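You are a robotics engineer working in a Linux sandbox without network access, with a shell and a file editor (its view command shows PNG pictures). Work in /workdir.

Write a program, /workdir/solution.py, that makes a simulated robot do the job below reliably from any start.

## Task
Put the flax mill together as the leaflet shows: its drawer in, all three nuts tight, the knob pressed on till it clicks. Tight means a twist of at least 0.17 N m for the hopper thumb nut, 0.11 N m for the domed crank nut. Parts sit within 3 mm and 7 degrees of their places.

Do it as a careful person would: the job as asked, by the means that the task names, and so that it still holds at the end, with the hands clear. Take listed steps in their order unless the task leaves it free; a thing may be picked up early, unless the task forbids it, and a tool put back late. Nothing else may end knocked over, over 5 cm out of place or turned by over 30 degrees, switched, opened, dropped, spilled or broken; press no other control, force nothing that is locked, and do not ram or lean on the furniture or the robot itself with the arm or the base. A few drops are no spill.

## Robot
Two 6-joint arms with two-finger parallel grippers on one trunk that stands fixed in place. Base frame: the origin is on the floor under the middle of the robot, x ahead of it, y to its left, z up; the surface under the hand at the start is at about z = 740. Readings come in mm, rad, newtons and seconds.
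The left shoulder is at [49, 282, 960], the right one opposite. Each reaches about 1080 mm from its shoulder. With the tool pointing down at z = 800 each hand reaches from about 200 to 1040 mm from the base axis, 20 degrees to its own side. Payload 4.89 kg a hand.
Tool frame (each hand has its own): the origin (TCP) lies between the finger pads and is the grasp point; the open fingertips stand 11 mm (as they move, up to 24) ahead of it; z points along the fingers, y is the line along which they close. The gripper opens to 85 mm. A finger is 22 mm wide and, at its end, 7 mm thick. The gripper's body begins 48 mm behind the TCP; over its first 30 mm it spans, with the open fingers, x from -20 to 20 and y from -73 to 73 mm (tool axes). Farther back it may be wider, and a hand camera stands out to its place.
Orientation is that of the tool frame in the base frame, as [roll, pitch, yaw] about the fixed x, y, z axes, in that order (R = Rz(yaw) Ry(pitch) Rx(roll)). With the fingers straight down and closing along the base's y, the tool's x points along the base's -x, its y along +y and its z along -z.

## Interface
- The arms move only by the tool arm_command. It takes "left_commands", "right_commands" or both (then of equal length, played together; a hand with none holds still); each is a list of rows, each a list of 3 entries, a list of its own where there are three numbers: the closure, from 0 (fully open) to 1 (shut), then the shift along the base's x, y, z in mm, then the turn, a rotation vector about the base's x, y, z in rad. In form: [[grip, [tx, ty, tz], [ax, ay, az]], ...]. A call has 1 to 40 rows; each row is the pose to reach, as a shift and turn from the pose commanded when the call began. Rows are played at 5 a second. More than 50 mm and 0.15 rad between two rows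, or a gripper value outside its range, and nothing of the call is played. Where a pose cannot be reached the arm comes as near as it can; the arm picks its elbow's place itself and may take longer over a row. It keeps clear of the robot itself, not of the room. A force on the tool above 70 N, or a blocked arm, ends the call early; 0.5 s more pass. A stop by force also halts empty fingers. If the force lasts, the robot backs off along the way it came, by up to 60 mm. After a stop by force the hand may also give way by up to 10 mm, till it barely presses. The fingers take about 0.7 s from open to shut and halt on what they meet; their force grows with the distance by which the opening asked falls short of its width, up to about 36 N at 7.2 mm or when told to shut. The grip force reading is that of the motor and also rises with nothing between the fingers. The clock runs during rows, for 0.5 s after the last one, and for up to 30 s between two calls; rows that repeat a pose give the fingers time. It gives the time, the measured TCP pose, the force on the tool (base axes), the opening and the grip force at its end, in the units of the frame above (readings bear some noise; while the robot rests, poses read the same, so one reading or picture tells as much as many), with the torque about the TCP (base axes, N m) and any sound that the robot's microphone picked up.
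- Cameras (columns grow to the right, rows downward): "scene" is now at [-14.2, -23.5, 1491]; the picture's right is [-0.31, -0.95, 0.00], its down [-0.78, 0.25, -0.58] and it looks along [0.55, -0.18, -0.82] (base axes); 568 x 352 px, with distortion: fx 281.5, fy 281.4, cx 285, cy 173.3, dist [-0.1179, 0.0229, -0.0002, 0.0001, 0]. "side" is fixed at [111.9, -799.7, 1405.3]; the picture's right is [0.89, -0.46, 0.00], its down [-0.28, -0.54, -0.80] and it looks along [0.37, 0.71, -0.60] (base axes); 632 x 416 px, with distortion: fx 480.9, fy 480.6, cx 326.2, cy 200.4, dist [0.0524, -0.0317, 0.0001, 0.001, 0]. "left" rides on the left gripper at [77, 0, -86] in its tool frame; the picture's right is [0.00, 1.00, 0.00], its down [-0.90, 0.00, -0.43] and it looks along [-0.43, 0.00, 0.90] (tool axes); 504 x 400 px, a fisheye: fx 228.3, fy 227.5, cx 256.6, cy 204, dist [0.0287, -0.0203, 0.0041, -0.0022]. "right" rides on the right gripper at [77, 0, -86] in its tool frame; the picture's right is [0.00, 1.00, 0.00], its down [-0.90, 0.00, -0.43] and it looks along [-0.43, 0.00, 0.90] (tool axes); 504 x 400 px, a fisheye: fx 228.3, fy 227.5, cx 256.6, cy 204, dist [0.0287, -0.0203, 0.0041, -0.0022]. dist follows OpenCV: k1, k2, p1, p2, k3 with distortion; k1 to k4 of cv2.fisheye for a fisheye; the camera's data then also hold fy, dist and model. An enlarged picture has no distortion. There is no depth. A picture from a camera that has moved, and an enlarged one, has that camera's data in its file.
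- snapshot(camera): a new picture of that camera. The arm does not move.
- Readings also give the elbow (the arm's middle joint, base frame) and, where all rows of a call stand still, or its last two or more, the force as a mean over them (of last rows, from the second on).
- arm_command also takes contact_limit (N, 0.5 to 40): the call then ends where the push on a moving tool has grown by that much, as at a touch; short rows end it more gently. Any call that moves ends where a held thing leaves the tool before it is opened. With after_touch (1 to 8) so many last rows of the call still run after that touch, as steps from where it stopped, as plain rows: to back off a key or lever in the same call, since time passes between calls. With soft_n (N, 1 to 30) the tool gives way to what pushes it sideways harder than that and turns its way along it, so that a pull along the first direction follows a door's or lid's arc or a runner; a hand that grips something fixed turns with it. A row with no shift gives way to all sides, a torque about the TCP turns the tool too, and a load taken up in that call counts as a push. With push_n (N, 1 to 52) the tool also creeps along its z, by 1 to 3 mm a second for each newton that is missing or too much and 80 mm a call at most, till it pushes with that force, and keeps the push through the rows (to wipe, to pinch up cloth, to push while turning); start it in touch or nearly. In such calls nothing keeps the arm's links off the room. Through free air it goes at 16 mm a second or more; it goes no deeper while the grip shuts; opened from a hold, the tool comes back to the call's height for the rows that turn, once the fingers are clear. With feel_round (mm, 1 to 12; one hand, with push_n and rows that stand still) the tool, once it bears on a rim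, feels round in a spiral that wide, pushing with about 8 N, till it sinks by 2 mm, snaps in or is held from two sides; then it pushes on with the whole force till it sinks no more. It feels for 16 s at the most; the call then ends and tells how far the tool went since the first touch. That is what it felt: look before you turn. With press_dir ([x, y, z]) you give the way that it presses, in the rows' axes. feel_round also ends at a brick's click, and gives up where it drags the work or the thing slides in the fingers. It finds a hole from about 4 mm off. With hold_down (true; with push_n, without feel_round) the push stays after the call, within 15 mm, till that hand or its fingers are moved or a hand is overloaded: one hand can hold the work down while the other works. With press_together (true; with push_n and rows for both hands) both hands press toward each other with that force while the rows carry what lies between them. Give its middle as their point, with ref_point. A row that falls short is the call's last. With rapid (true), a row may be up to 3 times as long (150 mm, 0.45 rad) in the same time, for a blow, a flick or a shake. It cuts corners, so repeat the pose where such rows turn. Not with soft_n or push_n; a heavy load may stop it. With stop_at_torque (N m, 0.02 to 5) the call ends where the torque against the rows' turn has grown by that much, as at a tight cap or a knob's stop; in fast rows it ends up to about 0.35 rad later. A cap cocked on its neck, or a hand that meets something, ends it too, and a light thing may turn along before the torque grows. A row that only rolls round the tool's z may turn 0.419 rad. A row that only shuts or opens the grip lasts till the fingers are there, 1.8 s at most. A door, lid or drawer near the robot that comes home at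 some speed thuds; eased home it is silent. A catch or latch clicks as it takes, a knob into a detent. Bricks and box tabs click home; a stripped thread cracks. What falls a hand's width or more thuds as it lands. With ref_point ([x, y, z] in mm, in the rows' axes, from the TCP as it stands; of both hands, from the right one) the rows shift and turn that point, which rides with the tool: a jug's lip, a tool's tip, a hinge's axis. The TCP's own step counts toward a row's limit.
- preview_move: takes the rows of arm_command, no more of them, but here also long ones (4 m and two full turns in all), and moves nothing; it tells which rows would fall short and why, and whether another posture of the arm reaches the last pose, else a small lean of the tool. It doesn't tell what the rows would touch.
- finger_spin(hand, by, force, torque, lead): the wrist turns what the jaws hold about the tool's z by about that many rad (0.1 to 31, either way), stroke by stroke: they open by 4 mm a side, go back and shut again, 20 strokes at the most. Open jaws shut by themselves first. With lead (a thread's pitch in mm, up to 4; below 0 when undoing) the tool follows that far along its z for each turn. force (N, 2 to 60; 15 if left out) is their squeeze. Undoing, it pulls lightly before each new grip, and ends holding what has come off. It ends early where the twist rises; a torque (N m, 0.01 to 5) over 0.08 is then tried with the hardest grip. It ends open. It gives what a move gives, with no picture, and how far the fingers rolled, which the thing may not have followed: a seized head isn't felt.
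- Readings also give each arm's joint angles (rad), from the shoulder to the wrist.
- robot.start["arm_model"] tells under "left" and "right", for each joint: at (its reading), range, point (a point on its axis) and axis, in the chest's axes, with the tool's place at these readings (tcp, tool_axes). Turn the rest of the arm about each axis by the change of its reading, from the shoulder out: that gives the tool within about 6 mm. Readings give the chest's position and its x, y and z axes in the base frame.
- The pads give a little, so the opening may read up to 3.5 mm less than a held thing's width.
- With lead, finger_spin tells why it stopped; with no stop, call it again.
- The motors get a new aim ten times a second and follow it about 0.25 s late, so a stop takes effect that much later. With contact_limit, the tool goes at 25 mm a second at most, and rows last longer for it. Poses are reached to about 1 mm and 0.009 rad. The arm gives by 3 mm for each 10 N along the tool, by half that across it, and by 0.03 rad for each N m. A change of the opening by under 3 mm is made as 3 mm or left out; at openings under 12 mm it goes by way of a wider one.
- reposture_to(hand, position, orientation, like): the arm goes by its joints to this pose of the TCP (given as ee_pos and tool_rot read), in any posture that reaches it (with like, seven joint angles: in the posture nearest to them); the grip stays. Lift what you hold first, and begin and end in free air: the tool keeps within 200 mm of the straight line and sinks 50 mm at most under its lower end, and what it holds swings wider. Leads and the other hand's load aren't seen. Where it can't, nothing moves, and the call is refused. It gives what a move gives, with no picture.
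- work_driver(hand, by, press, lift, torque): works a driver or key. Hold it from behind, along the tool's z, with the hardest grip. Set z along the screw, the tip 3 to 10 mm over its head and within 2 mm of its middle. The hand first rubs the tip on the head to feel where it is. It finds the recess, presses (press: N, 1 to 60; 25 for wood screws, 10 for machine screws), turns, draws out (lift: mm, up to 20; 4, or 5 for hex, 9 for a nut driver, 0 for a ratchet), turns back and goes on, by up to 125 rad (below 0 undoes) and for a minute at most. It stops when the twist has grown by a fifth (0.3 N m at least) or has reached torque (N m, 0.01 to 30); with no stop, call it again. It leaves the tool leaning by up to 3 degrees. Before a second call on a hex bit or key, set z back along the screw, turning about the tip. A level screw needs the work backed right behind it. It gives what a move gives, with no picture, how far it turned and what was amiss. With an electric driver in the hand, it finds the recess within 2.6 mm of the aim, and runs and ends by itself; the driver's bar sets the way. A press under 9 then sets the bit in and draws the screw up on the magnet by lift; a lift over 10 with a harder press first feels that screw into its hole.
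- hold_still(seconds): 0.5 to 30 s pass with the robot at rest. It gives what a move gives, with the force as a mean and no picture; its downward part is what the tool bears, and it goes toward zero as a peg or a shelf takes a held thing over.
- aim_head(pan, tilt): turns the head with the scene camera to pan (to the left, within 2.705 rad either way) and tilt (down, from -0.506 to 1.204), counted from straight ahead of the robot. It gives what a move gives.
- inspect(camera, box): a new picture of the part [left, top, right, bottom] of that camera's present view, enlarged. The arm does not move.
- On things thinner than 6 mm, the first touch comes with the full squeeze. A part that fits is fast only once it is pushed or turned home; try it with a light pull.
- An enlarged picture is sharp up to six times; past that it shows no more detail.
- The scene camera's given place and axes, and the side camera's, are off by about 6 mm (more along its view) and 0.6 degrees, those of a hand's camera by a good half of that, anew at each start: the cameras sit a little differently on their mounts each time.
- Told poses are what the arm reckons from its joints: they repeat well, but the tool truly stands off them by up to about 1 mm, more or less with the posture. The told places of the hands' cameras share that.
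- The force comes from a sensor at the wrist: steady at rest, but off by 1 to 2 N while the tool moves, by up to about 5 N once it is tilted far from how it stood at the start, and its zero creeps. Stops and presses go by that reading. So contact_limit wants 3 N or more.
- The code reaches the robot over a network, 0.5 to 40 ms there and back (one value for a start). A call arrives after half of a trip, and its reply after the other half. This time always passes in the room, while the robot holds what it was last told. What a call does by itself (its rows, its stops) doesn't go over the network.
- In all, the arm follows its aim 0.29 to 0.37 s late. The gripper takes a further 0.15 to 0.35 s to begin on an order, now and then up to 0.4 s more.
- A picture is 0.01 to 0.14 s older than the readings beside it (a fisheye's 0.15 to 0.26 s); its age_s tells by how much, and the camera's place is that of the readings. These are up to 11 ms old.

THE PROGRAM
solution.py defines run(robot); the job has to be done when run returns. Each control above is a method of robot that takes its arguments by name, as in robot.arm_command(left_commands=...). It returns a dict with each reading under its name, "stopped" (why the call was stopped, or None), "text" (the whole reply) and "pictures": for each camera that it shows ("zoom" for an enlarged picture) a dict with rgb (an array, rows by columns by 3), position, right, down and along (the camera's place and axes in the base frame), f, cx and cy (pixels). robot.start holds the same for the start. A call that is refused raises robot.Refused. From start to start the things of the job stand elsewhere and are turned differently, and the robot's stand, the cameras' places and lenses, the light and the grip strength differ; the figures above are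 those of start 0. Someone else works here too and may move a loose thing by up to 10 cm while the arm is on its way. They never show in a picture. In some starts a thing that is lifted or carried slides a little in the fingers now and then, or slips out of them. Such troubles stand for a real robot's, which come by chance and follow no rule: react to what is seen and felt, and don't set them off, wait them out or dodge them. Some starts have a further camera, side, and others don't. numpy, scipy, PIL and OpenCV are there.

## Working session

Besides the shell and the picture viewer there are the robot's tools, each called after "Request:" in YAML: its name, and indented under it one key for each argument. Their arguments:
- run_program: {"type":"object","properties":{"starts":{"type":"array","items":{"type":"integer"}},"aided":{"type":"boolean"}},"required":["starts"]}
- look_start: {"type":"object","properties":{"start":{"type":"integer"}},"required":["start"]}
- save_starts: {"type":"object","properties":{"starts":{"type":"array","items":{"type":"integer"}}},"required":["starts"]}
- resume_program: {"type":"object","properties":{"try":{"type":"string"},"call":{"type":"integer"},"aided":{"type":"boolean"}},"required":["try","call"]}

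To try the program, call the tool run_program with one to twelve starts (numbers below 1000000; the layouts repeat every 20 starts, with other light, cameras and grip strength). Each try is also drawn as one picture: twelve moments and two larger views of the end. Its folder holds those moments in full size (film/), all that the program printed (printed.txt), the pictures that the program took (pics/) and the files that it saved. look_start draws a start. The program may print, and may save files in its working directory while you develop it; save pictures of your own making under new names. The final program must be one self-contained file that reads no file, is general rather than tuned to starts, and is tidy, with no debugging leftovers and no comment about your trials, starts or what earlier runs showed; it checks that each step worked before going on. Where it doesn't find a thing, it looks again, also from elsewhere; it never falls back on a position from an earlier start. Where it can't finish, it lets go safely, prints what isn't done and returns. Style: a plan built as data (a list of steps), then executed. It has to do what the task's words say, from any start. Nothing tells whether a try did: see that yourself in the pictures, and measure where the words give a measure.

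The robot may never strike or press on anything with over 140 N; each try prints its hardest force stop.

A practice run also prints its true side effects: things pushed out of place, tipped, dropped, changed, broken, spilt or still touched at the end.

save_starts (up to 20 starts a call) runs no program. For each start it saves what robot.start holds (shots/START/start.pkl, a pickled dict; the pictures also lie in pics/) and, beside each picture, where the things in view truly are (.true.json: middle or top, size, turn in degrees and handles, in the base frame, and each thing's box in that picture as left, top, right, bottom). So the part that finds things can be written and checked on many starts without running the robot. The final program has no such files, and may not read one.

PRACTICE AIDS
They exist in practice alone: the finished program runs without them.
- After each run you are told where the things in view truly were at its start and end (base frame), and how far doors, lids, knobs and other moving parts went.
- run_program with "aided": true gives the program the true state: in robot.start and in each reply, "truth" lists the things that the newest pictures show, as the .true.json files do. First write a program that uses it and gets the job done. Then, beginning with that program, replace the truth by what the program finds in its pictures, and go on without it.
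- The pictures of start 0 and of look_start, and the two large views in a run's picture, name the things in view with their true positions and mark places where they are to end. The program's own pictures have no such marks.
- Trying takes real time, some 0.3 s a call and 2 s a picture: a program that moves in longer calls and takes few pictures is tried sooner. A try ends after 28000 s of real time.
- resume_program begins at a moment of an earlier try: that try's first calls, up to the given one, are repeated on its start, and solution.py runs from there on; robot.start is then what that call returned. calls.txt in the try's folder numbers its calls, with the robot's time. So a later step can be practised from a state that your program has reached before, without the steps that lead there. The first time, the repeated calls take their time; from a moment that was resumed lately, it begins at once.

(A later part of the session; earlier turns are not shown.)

Request:
run_program:
  starts: [3,5,1]
  aided: true

```text
start 3: the program ran to its end; ended at 184 s after 119 calls; force stops 0; side effects: none; picture: runs/018_start3/film.png
truly, at the start (base frame, mm): mill body middle [584.0, -66.0, 789.0], turned -98.0 degrees; burr ring middle [377.0, -25.0, 751.0], turned -154.0 degrees; burr spindle middle [679.0, -52.0, 792.0], turned 14.0 degrees; mill hopper middle [616.0, 140.0, 766.0], turned -110.0 degrees; flanged bush middle [504.0, -216.0, 751.0], turned 20.0 degrees; hopper cover middle [388.0, -147.0, 744.0], turned -82.0 degrees; spacer collar middle [513.0, -338.0, 745.0], turned 176.0 degrees; mill crank middle [381.0, -348.0, 752.0], turned 85.0 degrees; meal drawer middle [460.0, 212.0, 761.0], turned -176.0 degrees; hopper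 thumb nut middle [679.0, -178.0, 747.0], turned 75.0 degrees; hopper thumb nut middle [623.0, -258.0, 747.0], turned 70.0 degrees; domed crank nut middle [545.0, -233.0, 749.0], turned 1.0 degrees; crank knob middle [596.0, -311.0, 756.0], turned 165.0 degrees; leaflet middle [850.0, -72.0, 873.0], turned -87.0 degrees
truly, at the end (base frame, mm): mill body middle [584.0, -66.0, 789.0], turned -98.0 degrees; burr ring middle [584.0, -66.0, 819.0], turned -96.0 degrees; burr spindle middle [679.0, -52.0, 792.0], turned 14.0 degrees; mill hopper middle [616.0, 140.0, 766.0], turned -110.0 degrees; flanged bush middle [504.0, -216.0, 751.0], turned 20.0 degrees; hopper cover middle [388.0, -147.0, 744.0], turned -82.0 degrees; spacer collar middle [513.0, -338.0, 745.0], turned 176.0 degrees; mill crank middle [381.0, -348.0, 752.0], turned 85.0 degrees; meal drawer middle [564.0, -62.0, 773.0], turned -98.0 degrees; hopper thumb nut middle [679.0, -178.0, 747.0], turned 75.0 degrees; hopper thumb nut middle [623.0, -258.0, 747.0], turned 70.0 degrees; domed crank nut middle [545.0, -233.0, 749.0], turned 1.0 degrees; crank knob middle [596.0, -311.0, 756.0], turned 165.0 degrees; leaflet middle [850.0, -72.0, 873.0], turned -87.0 degrees
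#30 Trying to slide the drawer into its slot: the spindle is not where it was.
#89 Trying to stand the spindle in the ring: the spindle is not where it was.
#104 Trying to stand the spindle in the ring: the spindle is not where it was.
#119 Trying to stand the spindle in the ring: the spindle is not where it was.
#119 Not done: stand the spindle in the ring; put the hopper on; start the first thumb nut; tighten the first thumb nut; start the second thumb nut; tighten the second thumb nut; put the flanged bush in; put the cover on; put the spacer collar on; put the crank on; start the domed nut; tighten the domed nut; set the knob on its pin; press the knob till it clicks; take the hands away.
last step 4 calls 119 clock 184.0

start 5: the program ran to its end; ended at 175 s after 112 calls; force stops 0; side effects: none; picture: runs/018_start5/film.png
truly, at the start (base frame, mm): mill body middle [323.0, -27.0, 789.0], turned 155.0 degrees; burr ring middle [247.0, 317.0, 751.0], turned -12.0 degrees; burr spindle middle [406.0, 326.0, 792.0], turned 88.0 degrees; mill hopper middle [501.0, 284.0, 766.0], turned 87.0 degrees; flanged bush middle [242.0, -311.0, 751.0], turned 17.0 degrees; hopper cover middle [390.0, -228.0, 744.0], turned -29.0 degrees; spacer collar middle [453.0, 80.0, 745.0], turned 9.0 degrees; mill crank middle [473.0, -32.0, 752.0], turned 61.0 degrees; meal drawer middle [282.0, 169.0, 761.0], turned -171.0 degrees; hopper thumb nut middle [289.0, -271.0, 747.0], turned 104.0 degrees; hopper thumb nut middle [550.0, -196.0, 747.0], turned -49.0 degrees; domed crank nut middle [550.0, -72.0, 749.0], turned -52.0 degrees; crank knob middle [455.0, -139.0, 756.0], turned 135.0 degrees; leaflet middle [723.0, 121.0, 873.0], turned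 -99.0 degrees
truly, at the end (base frame, mm): mill body middle [323.0, -28.0, 789.0], turned 155.0 degrees; burr ring middle [247.0, 317.0, 751.0], turned -12.0 degrees; burr spindle middle [406.0, 326.0, 792.0], turned 88.0 degrees; mill hopper middle [501.0, 284.0, 766.0], turned 87.0 degrees; flanged bush middle [242.0, -311.0, 751.0], turned 17.0 degrees; hopper cover middle [390.0, -228.0, 744.0], turned -29.0 degrees; spacer collar middle [453.0, 80.0, 745.0], turned 9.0 degrees; mill crank middle [473.0, -32.0, 752.0], turned 61.0 degrees; meal drawer middle [332.0, -11.0, 773.0], turned 155.0 degrees; hopper thumb nut middle [289.0, -271.0, 747.0], turned 104.0 degrees; hopper thumb nut middle [550.0, -196.0, 747.0], turned -49.0 degrees; domed crank nut middle [550.0, -72.0, 749.0], turned -52.0 degrees; crank knob middle [455.0, -139.0, 756.0], turned 135.0 degrees
#33 Trying to slide the drawer into its slot: the drawer is not where it was.
#80 Trying to seat the burr ring: the left hand did not get there: out of reach.
#96 Trying to seat the burr ring: the left hand did not get there: out of reach.
#112 Trying to seat the burr ring: the left hand did not get there: out of reach.
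#112 Not done: seat the burr ring; stand the spindle in the ring; put the hopper on; start the first thumb nut; tighten the first thumb nut; start the second thumb nut; tighten the second thumb nut; put the flanged bush in; put the cover on; put the spacer collar on; put the crank on; start the domed nut; tighten the domed nut; set the knob on its pin; press the knob till it clicks; take the hands away.
last step 3 calls 112 clock 175.0

start 1: the program ran to its end; ended at 242 s after 158 calls; force stops 0; side effects: none; picture: runs/018_start1/film.png
truly, at the start (base frame, mm): mill body middle [515.0, 80.0, 789.0], turned -29.0 degrees; burr ring middle [670.0, 185.0, 751.0], turned -139.0 degrees; burr spindle middle [336.0, 88.0, 792.0], turned -121.0 degrees; mill hopper middle [617.0, 332.0, 766.0], turned -65.0 degrees; flanged bush middle [668.0, -143.0, 751.0], turned -117.0 degrees; hopper cover middle [380.0, -94.0, 744.0], turned 114.0 degrees; spacer collar middle [526.0, -264.0, 745.0], turned -103.0 degrees; mill crank middle [549.0, -68.0, 752.0], turned 175.0 degrees; meal drawer middle [439.0, 302.0, 761.0], turned 94.0 degrees; hopper thumb nut middle [674.0, -29.0, 747.0], turned -19.0 degrees; hopper thumb nut middle [664.0, -97.0, 747.0], turned 57.0 degrees; domed crank nut middle [463.0, -85.0, 749.0], turned -130.0 degrees; crank knob middle [480.0, -143.0, 756.0], turned 58.0 degrees; leaflet middle [842.0, 40.0, 873.0], turned -88.0 degrees
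truly, at the end (base frame, mm): mill body middle [515.0, 80.0, 789.0], turned -29.0 degrees; burr ring middle [516.0, 80.0, 819.0], turned 150.0 degrees; burr spindle middle [515.0, 80.0, 860.0], turned -126.0 degrees; mill hopper middle [515.0, 81.0, 846.0], turned -29.0 degrees; flanged bush middle [668.0, -143.0, 751.0], turned -117.0 degrees; hopper cover middle [380.0, -94.0, 744.0], turned 114.0 degrees; spacer collar middle [526.0, -264.0, 745.0], turned -103.0 degrees; mill crank middle [549.0, -68.0, 752.0], turned 175.0 degrees; meal drawer middle [505.0, 63.0, 773.0], turned -29.0 degrees; hopper thumb nut middle [674.0, -29.0, 747.0], turned -19.0 degrees; hopper thumb nut middle [664.0, -97.0, 747.0], turned 57.0 degrees; domed crank nut middle [420.0, -161.0, 749.0], turned -130.0 degrees; crank knob middle [480.0, -143.0, 756.0], turned 58.0 degrees; leaflet middle [842.0, 40.0, 873.0], turned -88.0 degrees
#98 Trying to seat the burr ring: the ring does not go down to its place.
last step 5 calls 158 clock 241.5
```

```bash
cd /workdir && cat runs/018_start1/log.txt | cut -c1-230 | sed -n 1,230p
```

```text
STEP 0 find the parts
#1 t2 get_bearings>overlook>move R7 [ 520.4 -239.9 1190.2] y-0 o85.3 F[-0.1  0.3  0.1] T[-0.06  0.01  0.  ] right joints allow a turn about the tool's z of: [2.967, -3.142]
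#2 t4 get_bearings>overlook>move L8 [ 519.4  240.1 1189.8] y-0 o85.3 F[0.7 0.1 0. ] T[-0.03  0.12  0.  ] left joints allow a turn about the tool's z of: [3.142, -2.967]
#3 t4 get_bearings>overlook PIC l [126, 0, 266, 140]
#4 t4 get_bearings>overlook PIC l [126, 120, 266, 260]
#5 t4 get_bearings>overlook PIC l [246, 0, 386, 140]
#6 t4 get_bearings>overlook PIC l [246, 120, 386, 260]
#7 t4 get_bearings>overlook PIC r [126, 0, 266, 140]
#8 t4 get_bearings>overlook PIC r [126, 120, 266, 260]
#9 t4 get_bearings>overlook PIC r [246, 0, 386, 140]
#10 t4 get_bearings>overlook PIC r [246, 120, 386, 260]
#11 t10 cpu4 get_bearings>set_up_camera>use>park>travel>move R6 [ 399.8 -430.  1089.5] y-0 o85.3 F[-0.2 -0.2 -0.2] T[0.02 0.   0.  ] right joints allow a turn about the tool's z of: [3.491, -2.618]
#12 t12 get_bearings>set_up_camera>travel>move L5 [ 537.9  192.6 1070.2] y-0 o85.3 F[-0.1  1.  -0.3] T[-0.16  0.   -0.01] left joints allow a turn about the tool's z of: [3.142, -2.793]
#13 t12 get_bearings>set_up_camera>look PIC l [116, 72, 255, 210]
#14 t14 get_bearings>set_up_camera>travel>move L6 [ 537.2   12.4 1070.4] y-0 o85.3 F[-0.2  0.2 -0.1] T[-0.03  0.   -0.01] left joints allow a turn about the tool's z of: [3.491, -2.443]
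#15 t14 get_bearings>set_up_camera>look PIC l [231, 69, 373, 211]
#16 t16 get_bearings>set_up_camera>travel>move L10 [488.   29.9 875.2] y61 o85.3 F[-0.2  0.4  0.2] T[-0.07 -0.01  0.  ] left joints allow a turn about the tool's z of: [4.538, -1.396]
#17 t16 get_bearings>set_up_camera>look PIC l [139, 154, 373, 388]
#18 t22 get_bearings>set_up_camera>travel>move L24 [546.7 135.3 874.4] y-119 o85.3 F[0.  0.2 0. ] T[-0.06  0.01 -0.02] left joints allow a turn about the tool's z of: [1.222, -4.712]
#19 t22 get_bearings>set_up_camera>look PIC l [138, 153, 373, 388]
      match body 0.25 moved [ -5.5 -16.6   0. ]
      match body 0.26 moved [ -3.9 -12.9   0. ]
      match body 0.30 moved [ -2.8 -10.    0. ]
      match body 0.37 moved [-1.1 -7.2  0. ]
      match body 0.40 moved [ 1.1 -4.4  0. ]
      match body 0.33 moved [ 2.8 -1.1  0. ]
      match body 0.29 moved [4.4 2.8 0. ]
      match body 0.43 moved [-1.1  1.7  0. ]
      match body 0.44 moved [-1.7  0.7  0. ]
      match body 0.42 moved [-5.5 -1.1  0. ]
      match body 0.40 moved [ 1.1 -4.4  0. ]
   = set_up_camera [34.  0.] mount [-3.2 -0.4  3.4] [ 0.3 -0.1  0.1] body [514.7  80.  740. ] y-29.0 t0.0 ERR [-0.3 -0.  -0. ] y-0.0 tt0
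#20 t27 get_bearings>set_up_camera>use>park>travel>move L15 [ 399.4  429.6 1090. ] y0 o85.3 F[ 0.9 -0.2 -0.7] T[0.02 0.12 0.  ] left joints allow a turn about the tool's z of: [2.618, -3.491]
#21 t30 get_bearings>set_up_camera>travel>move R11 [ 534.2  -29.6 1070. ] y0 o85.3 F[-0.1 -0.1  0.2] T[ 0.02 -0.01  0.  ] right joints allow a turn about the tool's z of: [2.443, -3.491]
#22 t30 get_bearings>set_up_camera>look PIC r [258, 73, 396, 211]
#23 t32 get_bearings>set_up_camera>travel>move R6 [ 535.1  149.7 1070. ] y-0 o85.3 F[ 0.1 -0.2  0. ] T[0.01 0.03 0.  ] right joints allow a turn about the tool's z of: [2.269, -3.665]
#24 t32 get_bearings>set_up_camera>look PIC r [140, 69, 282, 211]
#25 t35 get_bearings>set_up_camera>travel>move R10 [485.9  27.7 875.6] y61 o85.3 F[0.  0.1 0.2] T[-0.01  0.    0.01] right joints allow a turn about the tool's z of: [3.491, -2.443]
#26 t35 get_bearings>set_up_camera>look PIC r [139, 152, 373, 386]
#27 t40 get_bearings>set_up_camera>travel>move R24 [543.3 132.1 874.1] y-119 o85.3 F[-0.2 -0.4 -0.2] T[ 0.07 -0.01  0.03] right joints allow a turn about the tool's z of: [0.175, -5.76]
#28 t40 get_bearings>set_up_camera>look PIC r [138, 152, 374, 388]
      match body 0.31 moved [-5.5 -3.9  0. ]
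      match body 0.35 moved [-3.9 -1.1  0. ]
      match body 0.42 moved [-1.8  1.8  0. ]
      match body 0.37 moved [-1.   5.5  0. ]
      match body 0.32 moved [1.1 8.3 0. ]
      match body 0.24 moved [ 2.8 11.1  0. ]
      match body 0.19 moved [ 4.4 12.8  0. ]
      match body 0.50 moved [-2.8 -3.9  0. ]
      match body 0.48 moved [-2.8 -3.9  0. ]
      match body 0.47 moved [ 2.8 -1.1  0. ]
      match body 0.42 moved [-1.8  1.8  0. ]
   = set_up_camera [36.  0.] mount [ 2.3  0.6 -1.2] [-0.5  0.3  0.2] body [515.2  80.5 740. ] y-29.2 t0.0 ERR [0.2 0.5 0. ] y-0.2 tt0
   = look_round 
        leaflet [750.2  35.2 740. ] y2.6 t0.0 ERR [ 4.7 -1.5  0. ] y0.6 tt0
        body [516.2  80.5 740. ] y-29.2 t0.0 ERR [1.2 0.5 0. ] y-0.2 tt0
        drawer [471.7 304.6 740. ] y94.3 t0.0 ERR [0.8 0.4 0. ] y0.3 tt0
        hopper [616.8 332.9 740. ] y-65.5 t0.0 ERR [-0.2  0.9  0. ] y-0.5 tt0
        cover [380.6 -93.  740. ] y-0.0 t0.0 ERR [0.6 1.  0. ] y0.0 tt0
        crank [586.3 -71.5 740. ] y175.5 t0.0 ERR [ 2.1 -0.4  0. ] y0.5 tt0
        ring [666.2 184.6 740. ] y-0.0 t0.0 ERR [-3.8 -0.4  0. ] y-41.0 tt0
        spindle [334.7  88.1 740. ] y-0.0 t0.0 ERR [-1.3  0.1  0. ] y31.0 tt0
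        knob [ 480.9 -141.3  740. ] y-0.0 t0.0 ERR [0.9 1.7 0. ] y0.0 tt0
        collar [ 527.4 -263.4  740. ] y-0.0 t0.0 ERR [1.4 0.6 0. ] y0.0 tt0
        thumb nut [666.2 -97.1 740. ] y-0.0 t0.0 ERR [ 2.2 -0.1  0. ] y0.0 tt0
        bush [ 669.4 -143.3  740. ] y-0.0 t0.0 ERR [ 1.4 -0.3  0. ] y0.0 tt0
        domed nut [463.5 -85.5 740. ] y-0.0 t0.0 ERR [ 0.5 -0.5  0. ] y0.0 tt0
        thumb nut [676.3 -28.3 740. ] y-0.0 t0.0 ERR [2.3 0.7 0. ] y0.0 tt0
PRINT Done: find the parts.
STEP 1 slide the drawer into its slot
#29 t55 cpu12 slide_in>make_room>move_aside>pick>travel>move R8 [ 453.7 -103.   870.1] y-120 o38.2 F[0.1 0.2 0. ] T[-0.03  0.03  0.  ] right joints allow a turn about the tool's z of: [0.524, -5.411]
#30 t55 slide_in>make_room>move_aside>pick>sight>look PIC r [210, 119, 294, 203]
      match domed nut 0.37 moved [0.  0.6 0. ]
      match domed nut 0.37 moved [-0.1 -0.1  0. ]
      match thumb nut 0.27 moved [ 0.2 -0.9  0. ]
      match bush 0.24 moved [0.7 1.2 0. ]
      match thumb nut 0.27 moved [ 0.2 -0.9  0. ]
   = sight True domed nut [463.6 -84.9 740. ] y-0.0 t0.0 ERR [ 0.6  0.1 -0. ] y0.0 tt0
#31 t58 slide_in>make_room>move_aside>pick>travel>move R9 [463.5 -84.4 789. ] y-105 o38.2 F[-0.1 -0.2  0.3] T[ 0.03 -0.01  0.01] right joints allow a turn about the tool's z of: [0.698, -5.236]
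#32 t58 slide_in>make_room>move_aside>pick>sight>look PIC r [210, 183, 294, 267]
      match domed nut 0.43 moved [0.1 0.2 0. ]
      match domed nut 0.43 moved [ 0.  -0.2  0. ]
      match thumb nut 0.28 moved [0.5 1.8 0. ]
      match bush 0.25 moved [1.5 4.  0. ]
      match thumb nut 0.28 moved [0.5 1.8 0. ]
   = sight True domed nut [463.8 -84.9 740. ] y0.0 t0.0 ERR [ 0.8  0.1 -0. ] y0.0 tt0
#33 t60 slide_in>make_room>move_aside>pick>grab>move R3 [463.7 -85.8 767.4] y-105 o38.2 F[-0.2  0.   0.2] T[-0.01  0.    0.02] contact=5 right joints allow a turn about the tool's z of: [0.698, -5.236]
#34 t61 slide_in>make_room>move_aside>pick>grab>open R1 [463.7 -85.8 767.4] y-105 o23.8 F[-0.3 -0.2  0.1] T[ 0.   -0.01  0.01] right joints allow a turn about the tool's z of: [0.698, -5.236]
#35 t61 slide_in>make_room>move_aside>pick>look PIC r [209, 200, 293, 284]
      match domed nut 0.39 moved [ 0.  -0.3  0. ]
   = pick True score 0.43 domed nut [463.8 -85.1 740. ] y-105.0 t0.0 ERR [ 0.8 -0.1 -0. ] y0.0 tt0
#36 t64 slide_in>make_room>move_aside>put_down>travel>move R11 [ 420.1 -159.9  797.6] y-105 o23.8 F[ 0.3  0.3 -0.2] T[-0.03  0.05  0.02] right joints allow a turn about the tool's z of: [0.873, -5.061]
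#37 t64 slide_in>make_room>move_aside>put_down>sight_load>look PIC r [209, 201, 293, 285]
   = sight_load slid 0.2 domed nut [ 420.2 -159.4  770.2] y-105.0 t0.0 ERR [0.2 0.6 0.2] y0.0 tt0
#38 t66 slide_in>make_room>move_aside>put_down>move R1 [ 419.9 -160.8  767. ] y-105 o23.8 F[ 0.1 -0.2 -0.2] T[0.05 0.02 0.  ] contact=4 right joints allow a turn about the tool's z of: [0.873, -5.061] | stopped in row 1 (right han
#39 t67 slide_in>make_room>move_aside>put_down>release>open R1 [ 419.9 -160.7  767. ] y-105 o33.5 F[-0.2 -0.2  0. ] T[0.06 0.   0.  ] right joints allow a turn about the tool's z of: [0.873, -5.061]
#40 t71 slide_in>fetch>pick>use>park>travel>move R17 [ 399.7 -430.  1090. ] y0 o33.5 F[ 0.1 -0.2 -0.4] T[0.02 0.04 0.01] right joints allow a turn about the tool's z of: [3.491, -2.618]
#41 t74 slide_in>fetch>pick>travel>move L8 [477.7 305.2 870.1] y4 o70.6 F[0.1 0.6 0.6] T[-0.13  0.02  0.  ] left joints allow a turn about the tool's z of: [2.967, -2.967]
#42 t74 slide_in>fetch>pick>sight>look PIC l [164, 53, 354, 243]
      match drawer 0.42 moved [-0.2 -0.8  0. ]
   = sight True drawer [471.4 304.1 740. ] y94.4 t0.0 ERR [ 0.5 -0.1 -0. ] y0.4 tt0
#43 t76 slide_in>fetch>pick>move L4 [457.8 303.5 806.6] y5 o70.6 F[-0.1 -0.1 -0.1] T[ 0.01 -0.02  0.  ] left joints allow a turn about the tool's z of: [2.967, -2.967]
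#44 t76 slide_in>fetch>pick>sight>look PIC l [149, 87, 374, 312]
      match drawer 0.42 moved [-0.4  0.   0. ]
   = sight True drawer [471.2 304.  740. ] y94.4 t0.0 ERR [ 0.3 -0.2  0. ] y0.4 tt0
#45 t79 slide_in>fetch>pick>grab>move L3 [457.3 302.6 770.1] y5 o70.6 F[0.2 0.5 0.2] T[-0.09  0.02 -0.02] contact=5 left joints allow a turn about the tool's z of: [2.967, -2.967]
#46 t80 slide_in>fetch>pick>grab>open L1 [457.4 302.6 770.2] y4 o56.2 F[0.6 0.8 0.6] T[-0.15  0.02 -0.01] left joints allow a turn about the tool's z of: [2.967, -2.967]
#47 t80 slide_in>fetch>pick>look PIC l [121, 89, 407, 374]
      match drawer 0.40 moved [-1.1 -0.8  0. ]
   = pick True score 0.41 drawer [470.1 303.  740. ] y94.1 t0.0 ERR [-0.8 -0.3  0. ] y0.1 tt0
#48 t86 slide_in>inspect_host>travel>move L21 [450.7 -38.1 888.1] y-119 o56.2 F[-0.1 -0.2 -1.2] T[0.02 0.01 0.  ] left joints allow a turn about the tool's z of: [1.571, -4.363]
#49 t86 slide_in>inspect_host>sight_mill>look PIC l [134, 0, 388, 253]
      match body 0.50 moved [-1.1 -0.6  0. ]
   = sight_mill body [515.  80. 740.] y-29.0 t0.0 ERR [-0. -0.  0.] y0.0 tt0
   = inspect_host body [515.  80. 740.] y-29.0 t0.0 ERR [-0. -0.  0.] y0.0 tt0
#50 t87 slide_in>move L1 [449.7 -38.9 878.2] y-119 o56.2 F[ 0.1  0.2 -0.6] T[-0.05  0.03  0.  ] left joints allow a turn about the tool's z of: [1.571, -4.363]
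#51 t88 slide_in>move L2 [449.2 -39.9 828.4] y-119 o56.2 F[ 0.  -0.3 -0.3] T[ 0.02  0.02 -0.01] left joints allow a turn about the tool's z of: [1.571, -4.363]
#52 t91 slide_in>move L3 [448.7 -41.1 782.8] y-119 o56.2 F[-0.2  0.7 -0.8] T[-0.12 -0.01  0.01] contact=5 left joints allow a turn about the tool's z of: [1.571, -4.363]
#53 t91 slide_in>sight_load>look PIC l [119, 86, 406, 373]
   = sight_load slid 0.5 drawer [441.9 -52.4 752.7] y-29.0 t0.3 ERR [0.4 0.6 0.7] y0.0 tt0
#54 t92 slide_in>close_in>move L1 [449.7 -38.9 782.5] y-119 o56.2 F[ 0.1  0.8 -0.4] T[-0.15  0.    0.01] left joints allow a turn about the tool's z of: [1.571, -4.363]
#55 t93 slide_in>close_in>move L1 [450.3 -38.1 783.2] y-119 o56.2 F[ 0.3  0.  -1.2] T[-0.01  0.06 -0.01] left joints allow a turn about the tool's z of: [1.571, -4.363]
#56 t94 slide_in>close_in>move L1 [450.1 -37.  783. ] y-119 o56.2 F[-0.2  0.2 -1.4] T[-0.05 -0.02 -0.02] left joints allow a turn about the tool's z of: [1.571, -4.363]
#57 t95 slide_in>close_in>move L1 [452.2 -36.  782.4] y-118 o56.2 F[ 0.4  0.7 -0.8] T[-0.13  0.05 -0.01] left joints allow a turn about the tool's z of: [1.571, -4.363]
#58 t98 slide_in>move L2 [478.7  14.5 783.1] y-119 o56.2 F[ 0.9  0.3 -0.5] T[-0.07  0.13 -0.02] contact=6 left joints allow a turn about the tool's z of: [1.396, -4.538]
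#59 t99 slide_in>release>open L1 [478.7  14.5 783.2] y-119 o69.8 F[ 0.9  0.2 -0.3] T[-0.06  0.12 -0.02] left joints allow a turn about the tool's z of: [1.396, -4.538]
PRINT Done: slide the drawer into its slot.
STEP 2 push the drawer home
#60 t104 push_home>travel>move L25 [450.7 -37.2 875. ] y61 o69.8 F[ 0.6  0.2 -0.3] T[-0.05  0.08  0.  ] left joints allow a turn about the tool's z of: [4.712, -1.222]
#61 t106 push_home>open L1 [450.7 -37.3 875. ] y61 o0.0 F[0.6 0.3 0. ] T[-0.07  0.08  0.  ] left joints allow a turn about the tool's z of: [4.712, -1.222]
#62 t107 push_home>move L2 [450.1 -37.7 813.2] y61 o0.0 F[-0.3  0.4  0.3] T[-0.05 -0.03 -0.01] left joints allow a turn about the tool's z of: [4.712, -1.222]
#63 t109 push_home>move L1 [450.5 -37.7 788.4] y61 o0.0 F[-0.4  0.5  0.3] T[-0.09 -0.07  0.  ] contact=5 left joints allow a turn about the tool's z of: [4.712, -1.222]
#64 t112 push_home>move L1 [470.5   1.  788.3] y61 o0.0 F[-0.2  0.   0. ] T[-0.05  0.02 -0.01] contact=5 left joints allow a turn about the tool's z of: [4.538, -1.396] | stopped in row 1 (left hand): TOUCH
#65 t114 push_home>move L7 [457.2 -23.6 882.4] y61 o0.0 F[-0.5  0.5 -0.3] T[-0.09 -0.06 -0.01] left joints allow a turn about the tool's z of: [4.712, -1.222]
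#66 t116 push_home>open L1 [457.3 -23.5 882.4] y61 o60.1 F[-0.2  0.5 -0.4] T[-0.09 -0.02 -0.02] left joints allow a turn about the tool's z of: [4.712, -1.222]
#67 t116 push_home>sight_mill>look PIC l [172, 225, 346, 400]
      match mill 0.41 moved [0.1 0.5 0. ]
   = sight_mill body [515.1  80.4 740. ] y-29.2 t0.0 ERR [0.1 0.4 0. ] y-0.2 tt0
      match drawer 0.31 moved [0. 0. 0.]
PRINT Done: push the drawer home.
STEP 3 seat the burr ring
#68 t119 put_on>fetch>pick>travel>move L10 [686.4 184.7 877.7] y-0 o56.9 F[ 0.6  0.4 -0.7] T[-0.07  0.12  0.  ] left joints allow a turn about the tool's z of: [3.142, -2.793]
#69 t119 put_on>fetch>pick>sight>look PIC l [210, 113, 309, 212]
      match ring 0.50 moved [3.5 0.5 0. ]
   = sight True ring [669.7 185.  740. ] y41.4 t0.0 ERR [-0.3 -0.   0. ] y0.4 tt0
#70 t122 put_on>fetch>pick>move L4 [669.4 184.3 790.3] y-3 o56.9 F[-0.1  0.6 -0.2] T[-0.11 -0.02  0.  ] left joints allow a turn about the tool's z of: [3.142, -2.967]
#71 t122 put_on>fetch>pick>sight>look PIC l [206, 174, 320, 288]
      match ring 0.43 moved [-0.3  0.1  0. ]
   = sight True ring [669.5 184.9 740. ] y-47.0 t0.0 ERR [-0.5 -0.1  0. ] y-88.0 tt0
#72 t124 put_on>fetch>pick>grab>move L3 [669.9 184.9 776. ] y-2 o56.9 F[0.2 0.4 0.1] T[-0.08  0.02  0.  ] contact=5 left joints allow a turn about the tool's z of: [3.142, -2.793]
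#73 t126 put_on>fetch>pick>grab>open L1 [670.  184.9 776. ] y-2 o43.9 F[-0.2  0.4 -0.1] T[-0.06 -0.05  0.  ] left joints allow a turn about the tool's z of: [3.142, -2.793]
#74 t126 put_on>fetch>pick>look PIC l [195, 176, 329, 310]
      match ring 0.41 moved [ 0.4 -0.6  0. ]
   = pick True score 0.42 ring [669.8 184.3 740. ] y-52.6 t0.0 ERR [-0.2 -0.7 -0. ] y86.4 tt0
#75 t129 put_on>inspect_host>travel>move L10 [564.1  51.5 894.6] y21 o43.9 F[ 0.2  0.5 -1.4] T[-0.08  0.06 -0.02] left joints allow a turn about the tool's z of: [3.84, -2.269]
#76 t129 put_on>inspect_host>sight_mill>look PIC l [204, 44, 448, 287]
      match mill 0.40 moved [-1.2 -0.6  0. ]
   = sight_mill body [514.2  80.1 740. ] y-29.2 t0.0 ERR [-0.8  0.1  0. ] y-0.2 tt0
   = inspect_host body [514.2  80.1 740. ] y-29.1 t0.0 ERR [-0.8  0.1  0. ] y-0.1 tt0
#77 t132 put_on>lower>move L6 [513.8  81.3 864.6] y21 o43.9 F[-0.4  0.7 -0.5] T[-0.11 -0.04  0.  ] left joints allow a turn about the tool's z of: [3.84, -2.269]
#78 t132 put_on>lower>sight_load>look PIC l [194, 176, 328, 310]
   = sight_load slid 1.9 ring [512.5  80.8 829.9] y-29.2 t0.3 ERR [-1.5 -0.2  0.9] y85.8 tt0
#79 t133 put_on>lower>close_in>move L1 [516.   80.5 860.2] y21 o43.9 F[-0.8  0.3 -1.1] T[-0.09 -0.1  -0.01] left joints allow a turn about the tool's z of: [3.84, -2.269]
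#80 t134 put_on>lower>close_in>move L1 [516.   80.4 858.7] y21 o43.9 F[-0.5 -0.1 -1.2] T[-0.01 -0.06 -0.01] left joints allow a turn about the tool's z of: [3.84, -2.269]
#81 t135 put_on>lower>close_in>move L1 [514.8  80.5 858.4] y21 o43.9 F[ 0.   0.2 -1.7] T[-0.06  0.03 -0.02] left joints allow a turn about the tool's z of: [3.84, -2.269]
#82 t136 put_on>lower>close_in>move L1 [516.2  80.6 856.1] y21 o43.9 F[-0.4  0.7 -1.5] T[-0.1  -0.05 -0.02] left joints allow a turn about the tool's z of: [3.84, -2.269]
#83 t137 put_on>lower>move L3 [516.1  80.5 855.9] y22 o43.9 F[-0.4  0.5  0.7] T[-0.1  -0.07  0.01] contact=5 left joints allow a turn about the tool's z of: [3.84, -2.269] | stopped in row 3 (left hand): TOUCH
#84 t139 put_on>inspect_host>travel>move L6 [563.8  51.2 892.6] y21 o43.9 F[-0.9  0.2 -1.5] T[-0.05 -0.11  0.  ] left joints allow a turn about the tool's z of: [3.84, -2.269]
#85 t139 put_on>inspect_host>sight_mill>look PIC l [204, 43, 450, 289]
      match mill 0.41 moved [ 0.1 -0.7  0. ]
   = sight_mill body [514.5  79.6 740. ] y-29.2 t0.0 ERR [-0.5 -0.4  0. ] y-0.2 tt0
   = inspect_host body [514.5  79.7 740. ] y-29.1 t0.0 ERR [-0.5 -0.3  0. ] y-0.1 tt0
#86 t142 put_on>lower>move L6 [516.2  80.6 863.7] y21 o43.9 F[-0.2  0.  -1.2] T[-0.01 -0.03  0.01] left joints allow a turn about the tool's z of: [3.84, -2.269]
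#87 t142 put_on>lower>sight_load>look PIC l [195, 175, 330, 311]
   = sight_load slid 0.3 ring [515.1  80.4 829. ] y-29.2 t0.4 ERR [-0.9 -0.6  1. ] y85.8 tt0
#88 t143 put_on>lower>close_in>move L1 [516.3  79.9 860.1] y21 o43.9 F[ 0.5  0.4 -1.1] T[-0.08  0.08  0.  ] left joints allow a turn about the tool's z of: [3.84, -2.269]
#89 t144 put_on>lower>close_in>move L1 [515.   80.8 858.8] y21 o43.9 F[ 0.8  0.2 -1.1] T[-0.04  0.12  0.  ] left joints allow a turn about the tool's z of: [3.84, -2.269]
#90 t144 put_on>lower>close_in>move L1 [516.2  79.8 858.3] y22 o43.9 F[ 0.  0. -1.] T[-0.03  0.01  0.  ] left joints allow a turn about the tool's z of: [3.84, -2.269]
#91 t145 put_on>lower>close_in>move L1 [516.4  79.8 856.6] y21 o43.9 F[ 0.   0.4 -1.8] T[-0.06  0.01 -0.01] left joints allow a turn about the tool's z of: [3.84, -2.269]
#92 t147 put_on>lower>move L3 [515.4  80.5 855.9] y22 o43.9 F[0.2 0.9 0.5] T[-0.17 -0.06  0.01] contact=5 left joints allow a turn about the tool's z of: [3.84, -2.269] | stopped in row 3 (left hand): TOUCH
#93 t149 put_on>inspect_host>travel>move L6 [564.5  51.  893. ] y21 o43.9 F[-0.6  0.5 -1.4] T[-0.09 -0.08 -0.01] left joints allow a turn about the tool's z of: [3.84, -2.269]
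#94 t149 put_on>inspect_host>sight_mill>look PIC l [203, 43, 449, 288]
      match mill 0.40 moved [-0.5 -0.1  0. ]
   = sight_mill body [514.3  80.  740. ] y-29.2 t0.0 ERR [-0.7 -0.   0. ] y-0.2 tt0
   = inspect_host body [514.4  80.  740. ] y-29.1 t0.0 ERR [-0.6 -0.   0. ] y-0.1 tt0
#95 t152 put_on>lower>move L6 [515.8  80.4 863.6] y21 o43.9 F[ 0.   0.4 -1.5] T[-0.08  0.02 -0.01] left joints allow a turn about the tool's z of: [3.84, -2.269]
#96 t152 put_on>lower>sight_load>look PIC l [195, 175, 330, 311]
   = sight_load slid 0.3 ring [514.7  79.7 829. ] y-29.2 t0.5 ERR [-1.3 -0.3  1. ] y85.8 tt0
#97 t152 put_on>lower>close_in>move L1 [515.9  80.6 860.1] y22 o43.9 F[-0.2  0.3 -1.3] T[-0.06  0.    0.  ] left joints allow a turn about the tool's z of: [3.84, -2.269]
#98 t154 put_on>lower>move L3 [516.2  80.5 855.9] y21 o43.9 F[1.1 0.  1.3] T[-0.06  0.15 -0.01] contact=5 left joints allow a turn about the tool's z of: [3.84, -2.269] | stopped in row 3 (left hand): TOUCH
PRINT Trying to seat the burr ring: the ring does not go down to its place.
#99 t156 recover>put_down>travel>move L10 [580.5 180.9 804.6] y21 o43.9 F[ 0.8  0.1 -1.8] T[-0.03  0.13  0.  ] left joints allow a turn about the tool's z of: [3.491, -2.443]
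#100 t156 recover>put_down>sight_load>look PIC l [194, 175, 330, 311]
   = sight_load slid 0.3 ring [579.1 180.  770. ] y-29.2 t0.2 ERR [-0.9 -1.   1. ] y85.8 tt0
#101 t159 recover>put_down>move L1 [581.1 180.7 775.6] y21 o43.9 F[-0.4 -0.4  1.5] T[ 0.   -0.04 -0.01] contact=4 left joints allow a turn about the tool's z of: [3.491, -2.443] | stopped in row 1 (left hand): TOUCH
#102 t160 recover>put_down>release>open L1 [581.2 180.7 775.6] y21 o54.4 F[-0.3  0.4  0.5] T[-0.06 -0.04  0.  ] left joints allow a turn about the tool's z of: [3.491, -2.443]
#103 t161 recover>move L3 [581.1 180.5 879.7] y21 o54.4 F[ 0.7  0.6 -0.4] T[-0.12  0.11 -0.02] left joints allow a turn about the tool's z of: [3.491, -2.443]
#104 t162 recover>move R1 [ 399.8 -429.8 1089.9] y0 o33.5 F[-0.1  0.   0.2] T[0.01 0.   0.  ] right joints allow a turn about the tool's z of: [3.491, -2.618]
#105 t165 recover>look_round>overlook>move L11 [ 520.5  240.  1189.9] y-0 o85.3 F[-0.5  0.1  0.2] T[-0.03 -0.05  0.  ] left joints allow a turn about the tool's z of: [3.142, -2.967]
#106 t168 recover>look_round>overlook>move R10 [ 520.1 -239.7 1189.5] y0 o85.0 F[-0.2  0.   0.1] T[ 0.   -0.04 -0.02] right joints allow a turn about the tool's z of: [2.967, -3.142]
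#107 t168 recover>look_round>overlook PIC l [126, 0, 266, 140]
#108 t168 recover>look_round>overlook PIC l [126, 120, 266, 260]
#109 t168 recover>look_round>overlook PIC l [246, 0, 386, 140]
#110 t168 recover>look_round>overlook PIC l [246, 120, 386, 260]
#111 t168 recover>look_round>overlook PIC r [126, 0, 266, 140]
#112 t168 recover>look_round>overlook PIC r [126, 120, 266, 260]
#113 t168 recover>look_round>overlook PIC r [246, 0, 386, 140]
#114 t168 recover>look_round>overlook PIC r [246, 120, 386, 260]
   = look_round 
        leaflet [750.2  35.2 740. ] y2.6 t0.0 ERR [ 4.7 -1.5  0. ] y0.6 tt0 (old)
        body [515.6  81.2 740. ] y-29.1 t0.0 ERR [0.6 1.2 0. ] y-0.1 tt0
        drawer [490.3  35.7 752. ] y-29.1 t0.0 ERR [ 0.8  0.7 -0. ] y-0.1 tt0
        hopper [617.5 332.9 740. ] y-65.5 t0.0 ERR [0.5 0.9 0. ] y-0.5 tt0
        cover [380.6 -92.1 740. ] y-0.0 t0.0 ERR [0.6 1.9 0. ] y0.0 tt0
        crank [586.3 -70.1 740. ] y175.5 t0.0 ERR [2.2 1.  0. ] y0.5 tt0
        ring [581.2 181.2 740. ] y-0.0 t0.0 ERR [0.2 1.2 0. ] y-64.0 tt0
        spindle [335.6  88.5 740. ] y-0.0 t0.0 ERR [-0.4  0.5  0. ] y31.0 tt0
        knob [ 481.  -141.3  740. ] y-0.0 t0.0 ERR [1.  1.7 0. ] y0.0 tt0
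        collar [ 527.8 -263.4  740. ] y-0.0 t0.0 ERR [1.8 0.6 0. ] y0.0 tt0
        thumb nut [676.2 -28.3 740. ] y-0.0 t0.0 ERR [2.2 0.7 0. ] y0.0 tt0
        bush [ 669.6 -142.9  740. ] y-0.0 t0.0 ERR [1.6 0.1 0. ] y0.0 tt0
        domed nut [ 420.5 -158.9  740. ] y-0.0 t0.0 ERR [0.5 2.1 0. ] y0.0 tt0
        thumb nut [666.2 -95.9 740. ] y-0.0 t0.0 ERR [2.2 1.1 0. ] y0.0 tt0
STEP 3 seat the burr ring
#115 t176 cpu6 put_on>fetch>pick>use>park>travel>move R6 [ 399.7 -430.3 1090.3] y0 o85.0 F[-0.2 -0.1  0.3] T[ 0.   -0.02  0.  ] right joints allow a turn about the tool's z of: [3.491, -2.618]
#116 t178 put_on>fetch>pick>travel>move L9 [598.8 191.7 869.3] y30 o56.5 F[0.3 0.1 0.4] T[-0.02  0.04  0.  ] left joints allow a turn about the tool's z of: [3.665, -2.269]
#117 t178 put_on>fetch>pick>sight>look PIC l [208, 113, 310, 216]
      match ring 0.48 moved [-0.8 -0.5  0. ]
   = sight True ring [580.5 180.8 740. ] y65.5 t0.0 ERR [-0.5  0.8  0. ] y1.5 tt0
#118 t181 put_on>fetch>pick>move L4 [580.  180.4 790.2] y36 o56.5 F[ 0.1 -0.2 -1. ] T[0.04 0.01 0.  ] left joints allow a turn about the tool's z of: [3.84, -2.094]
```

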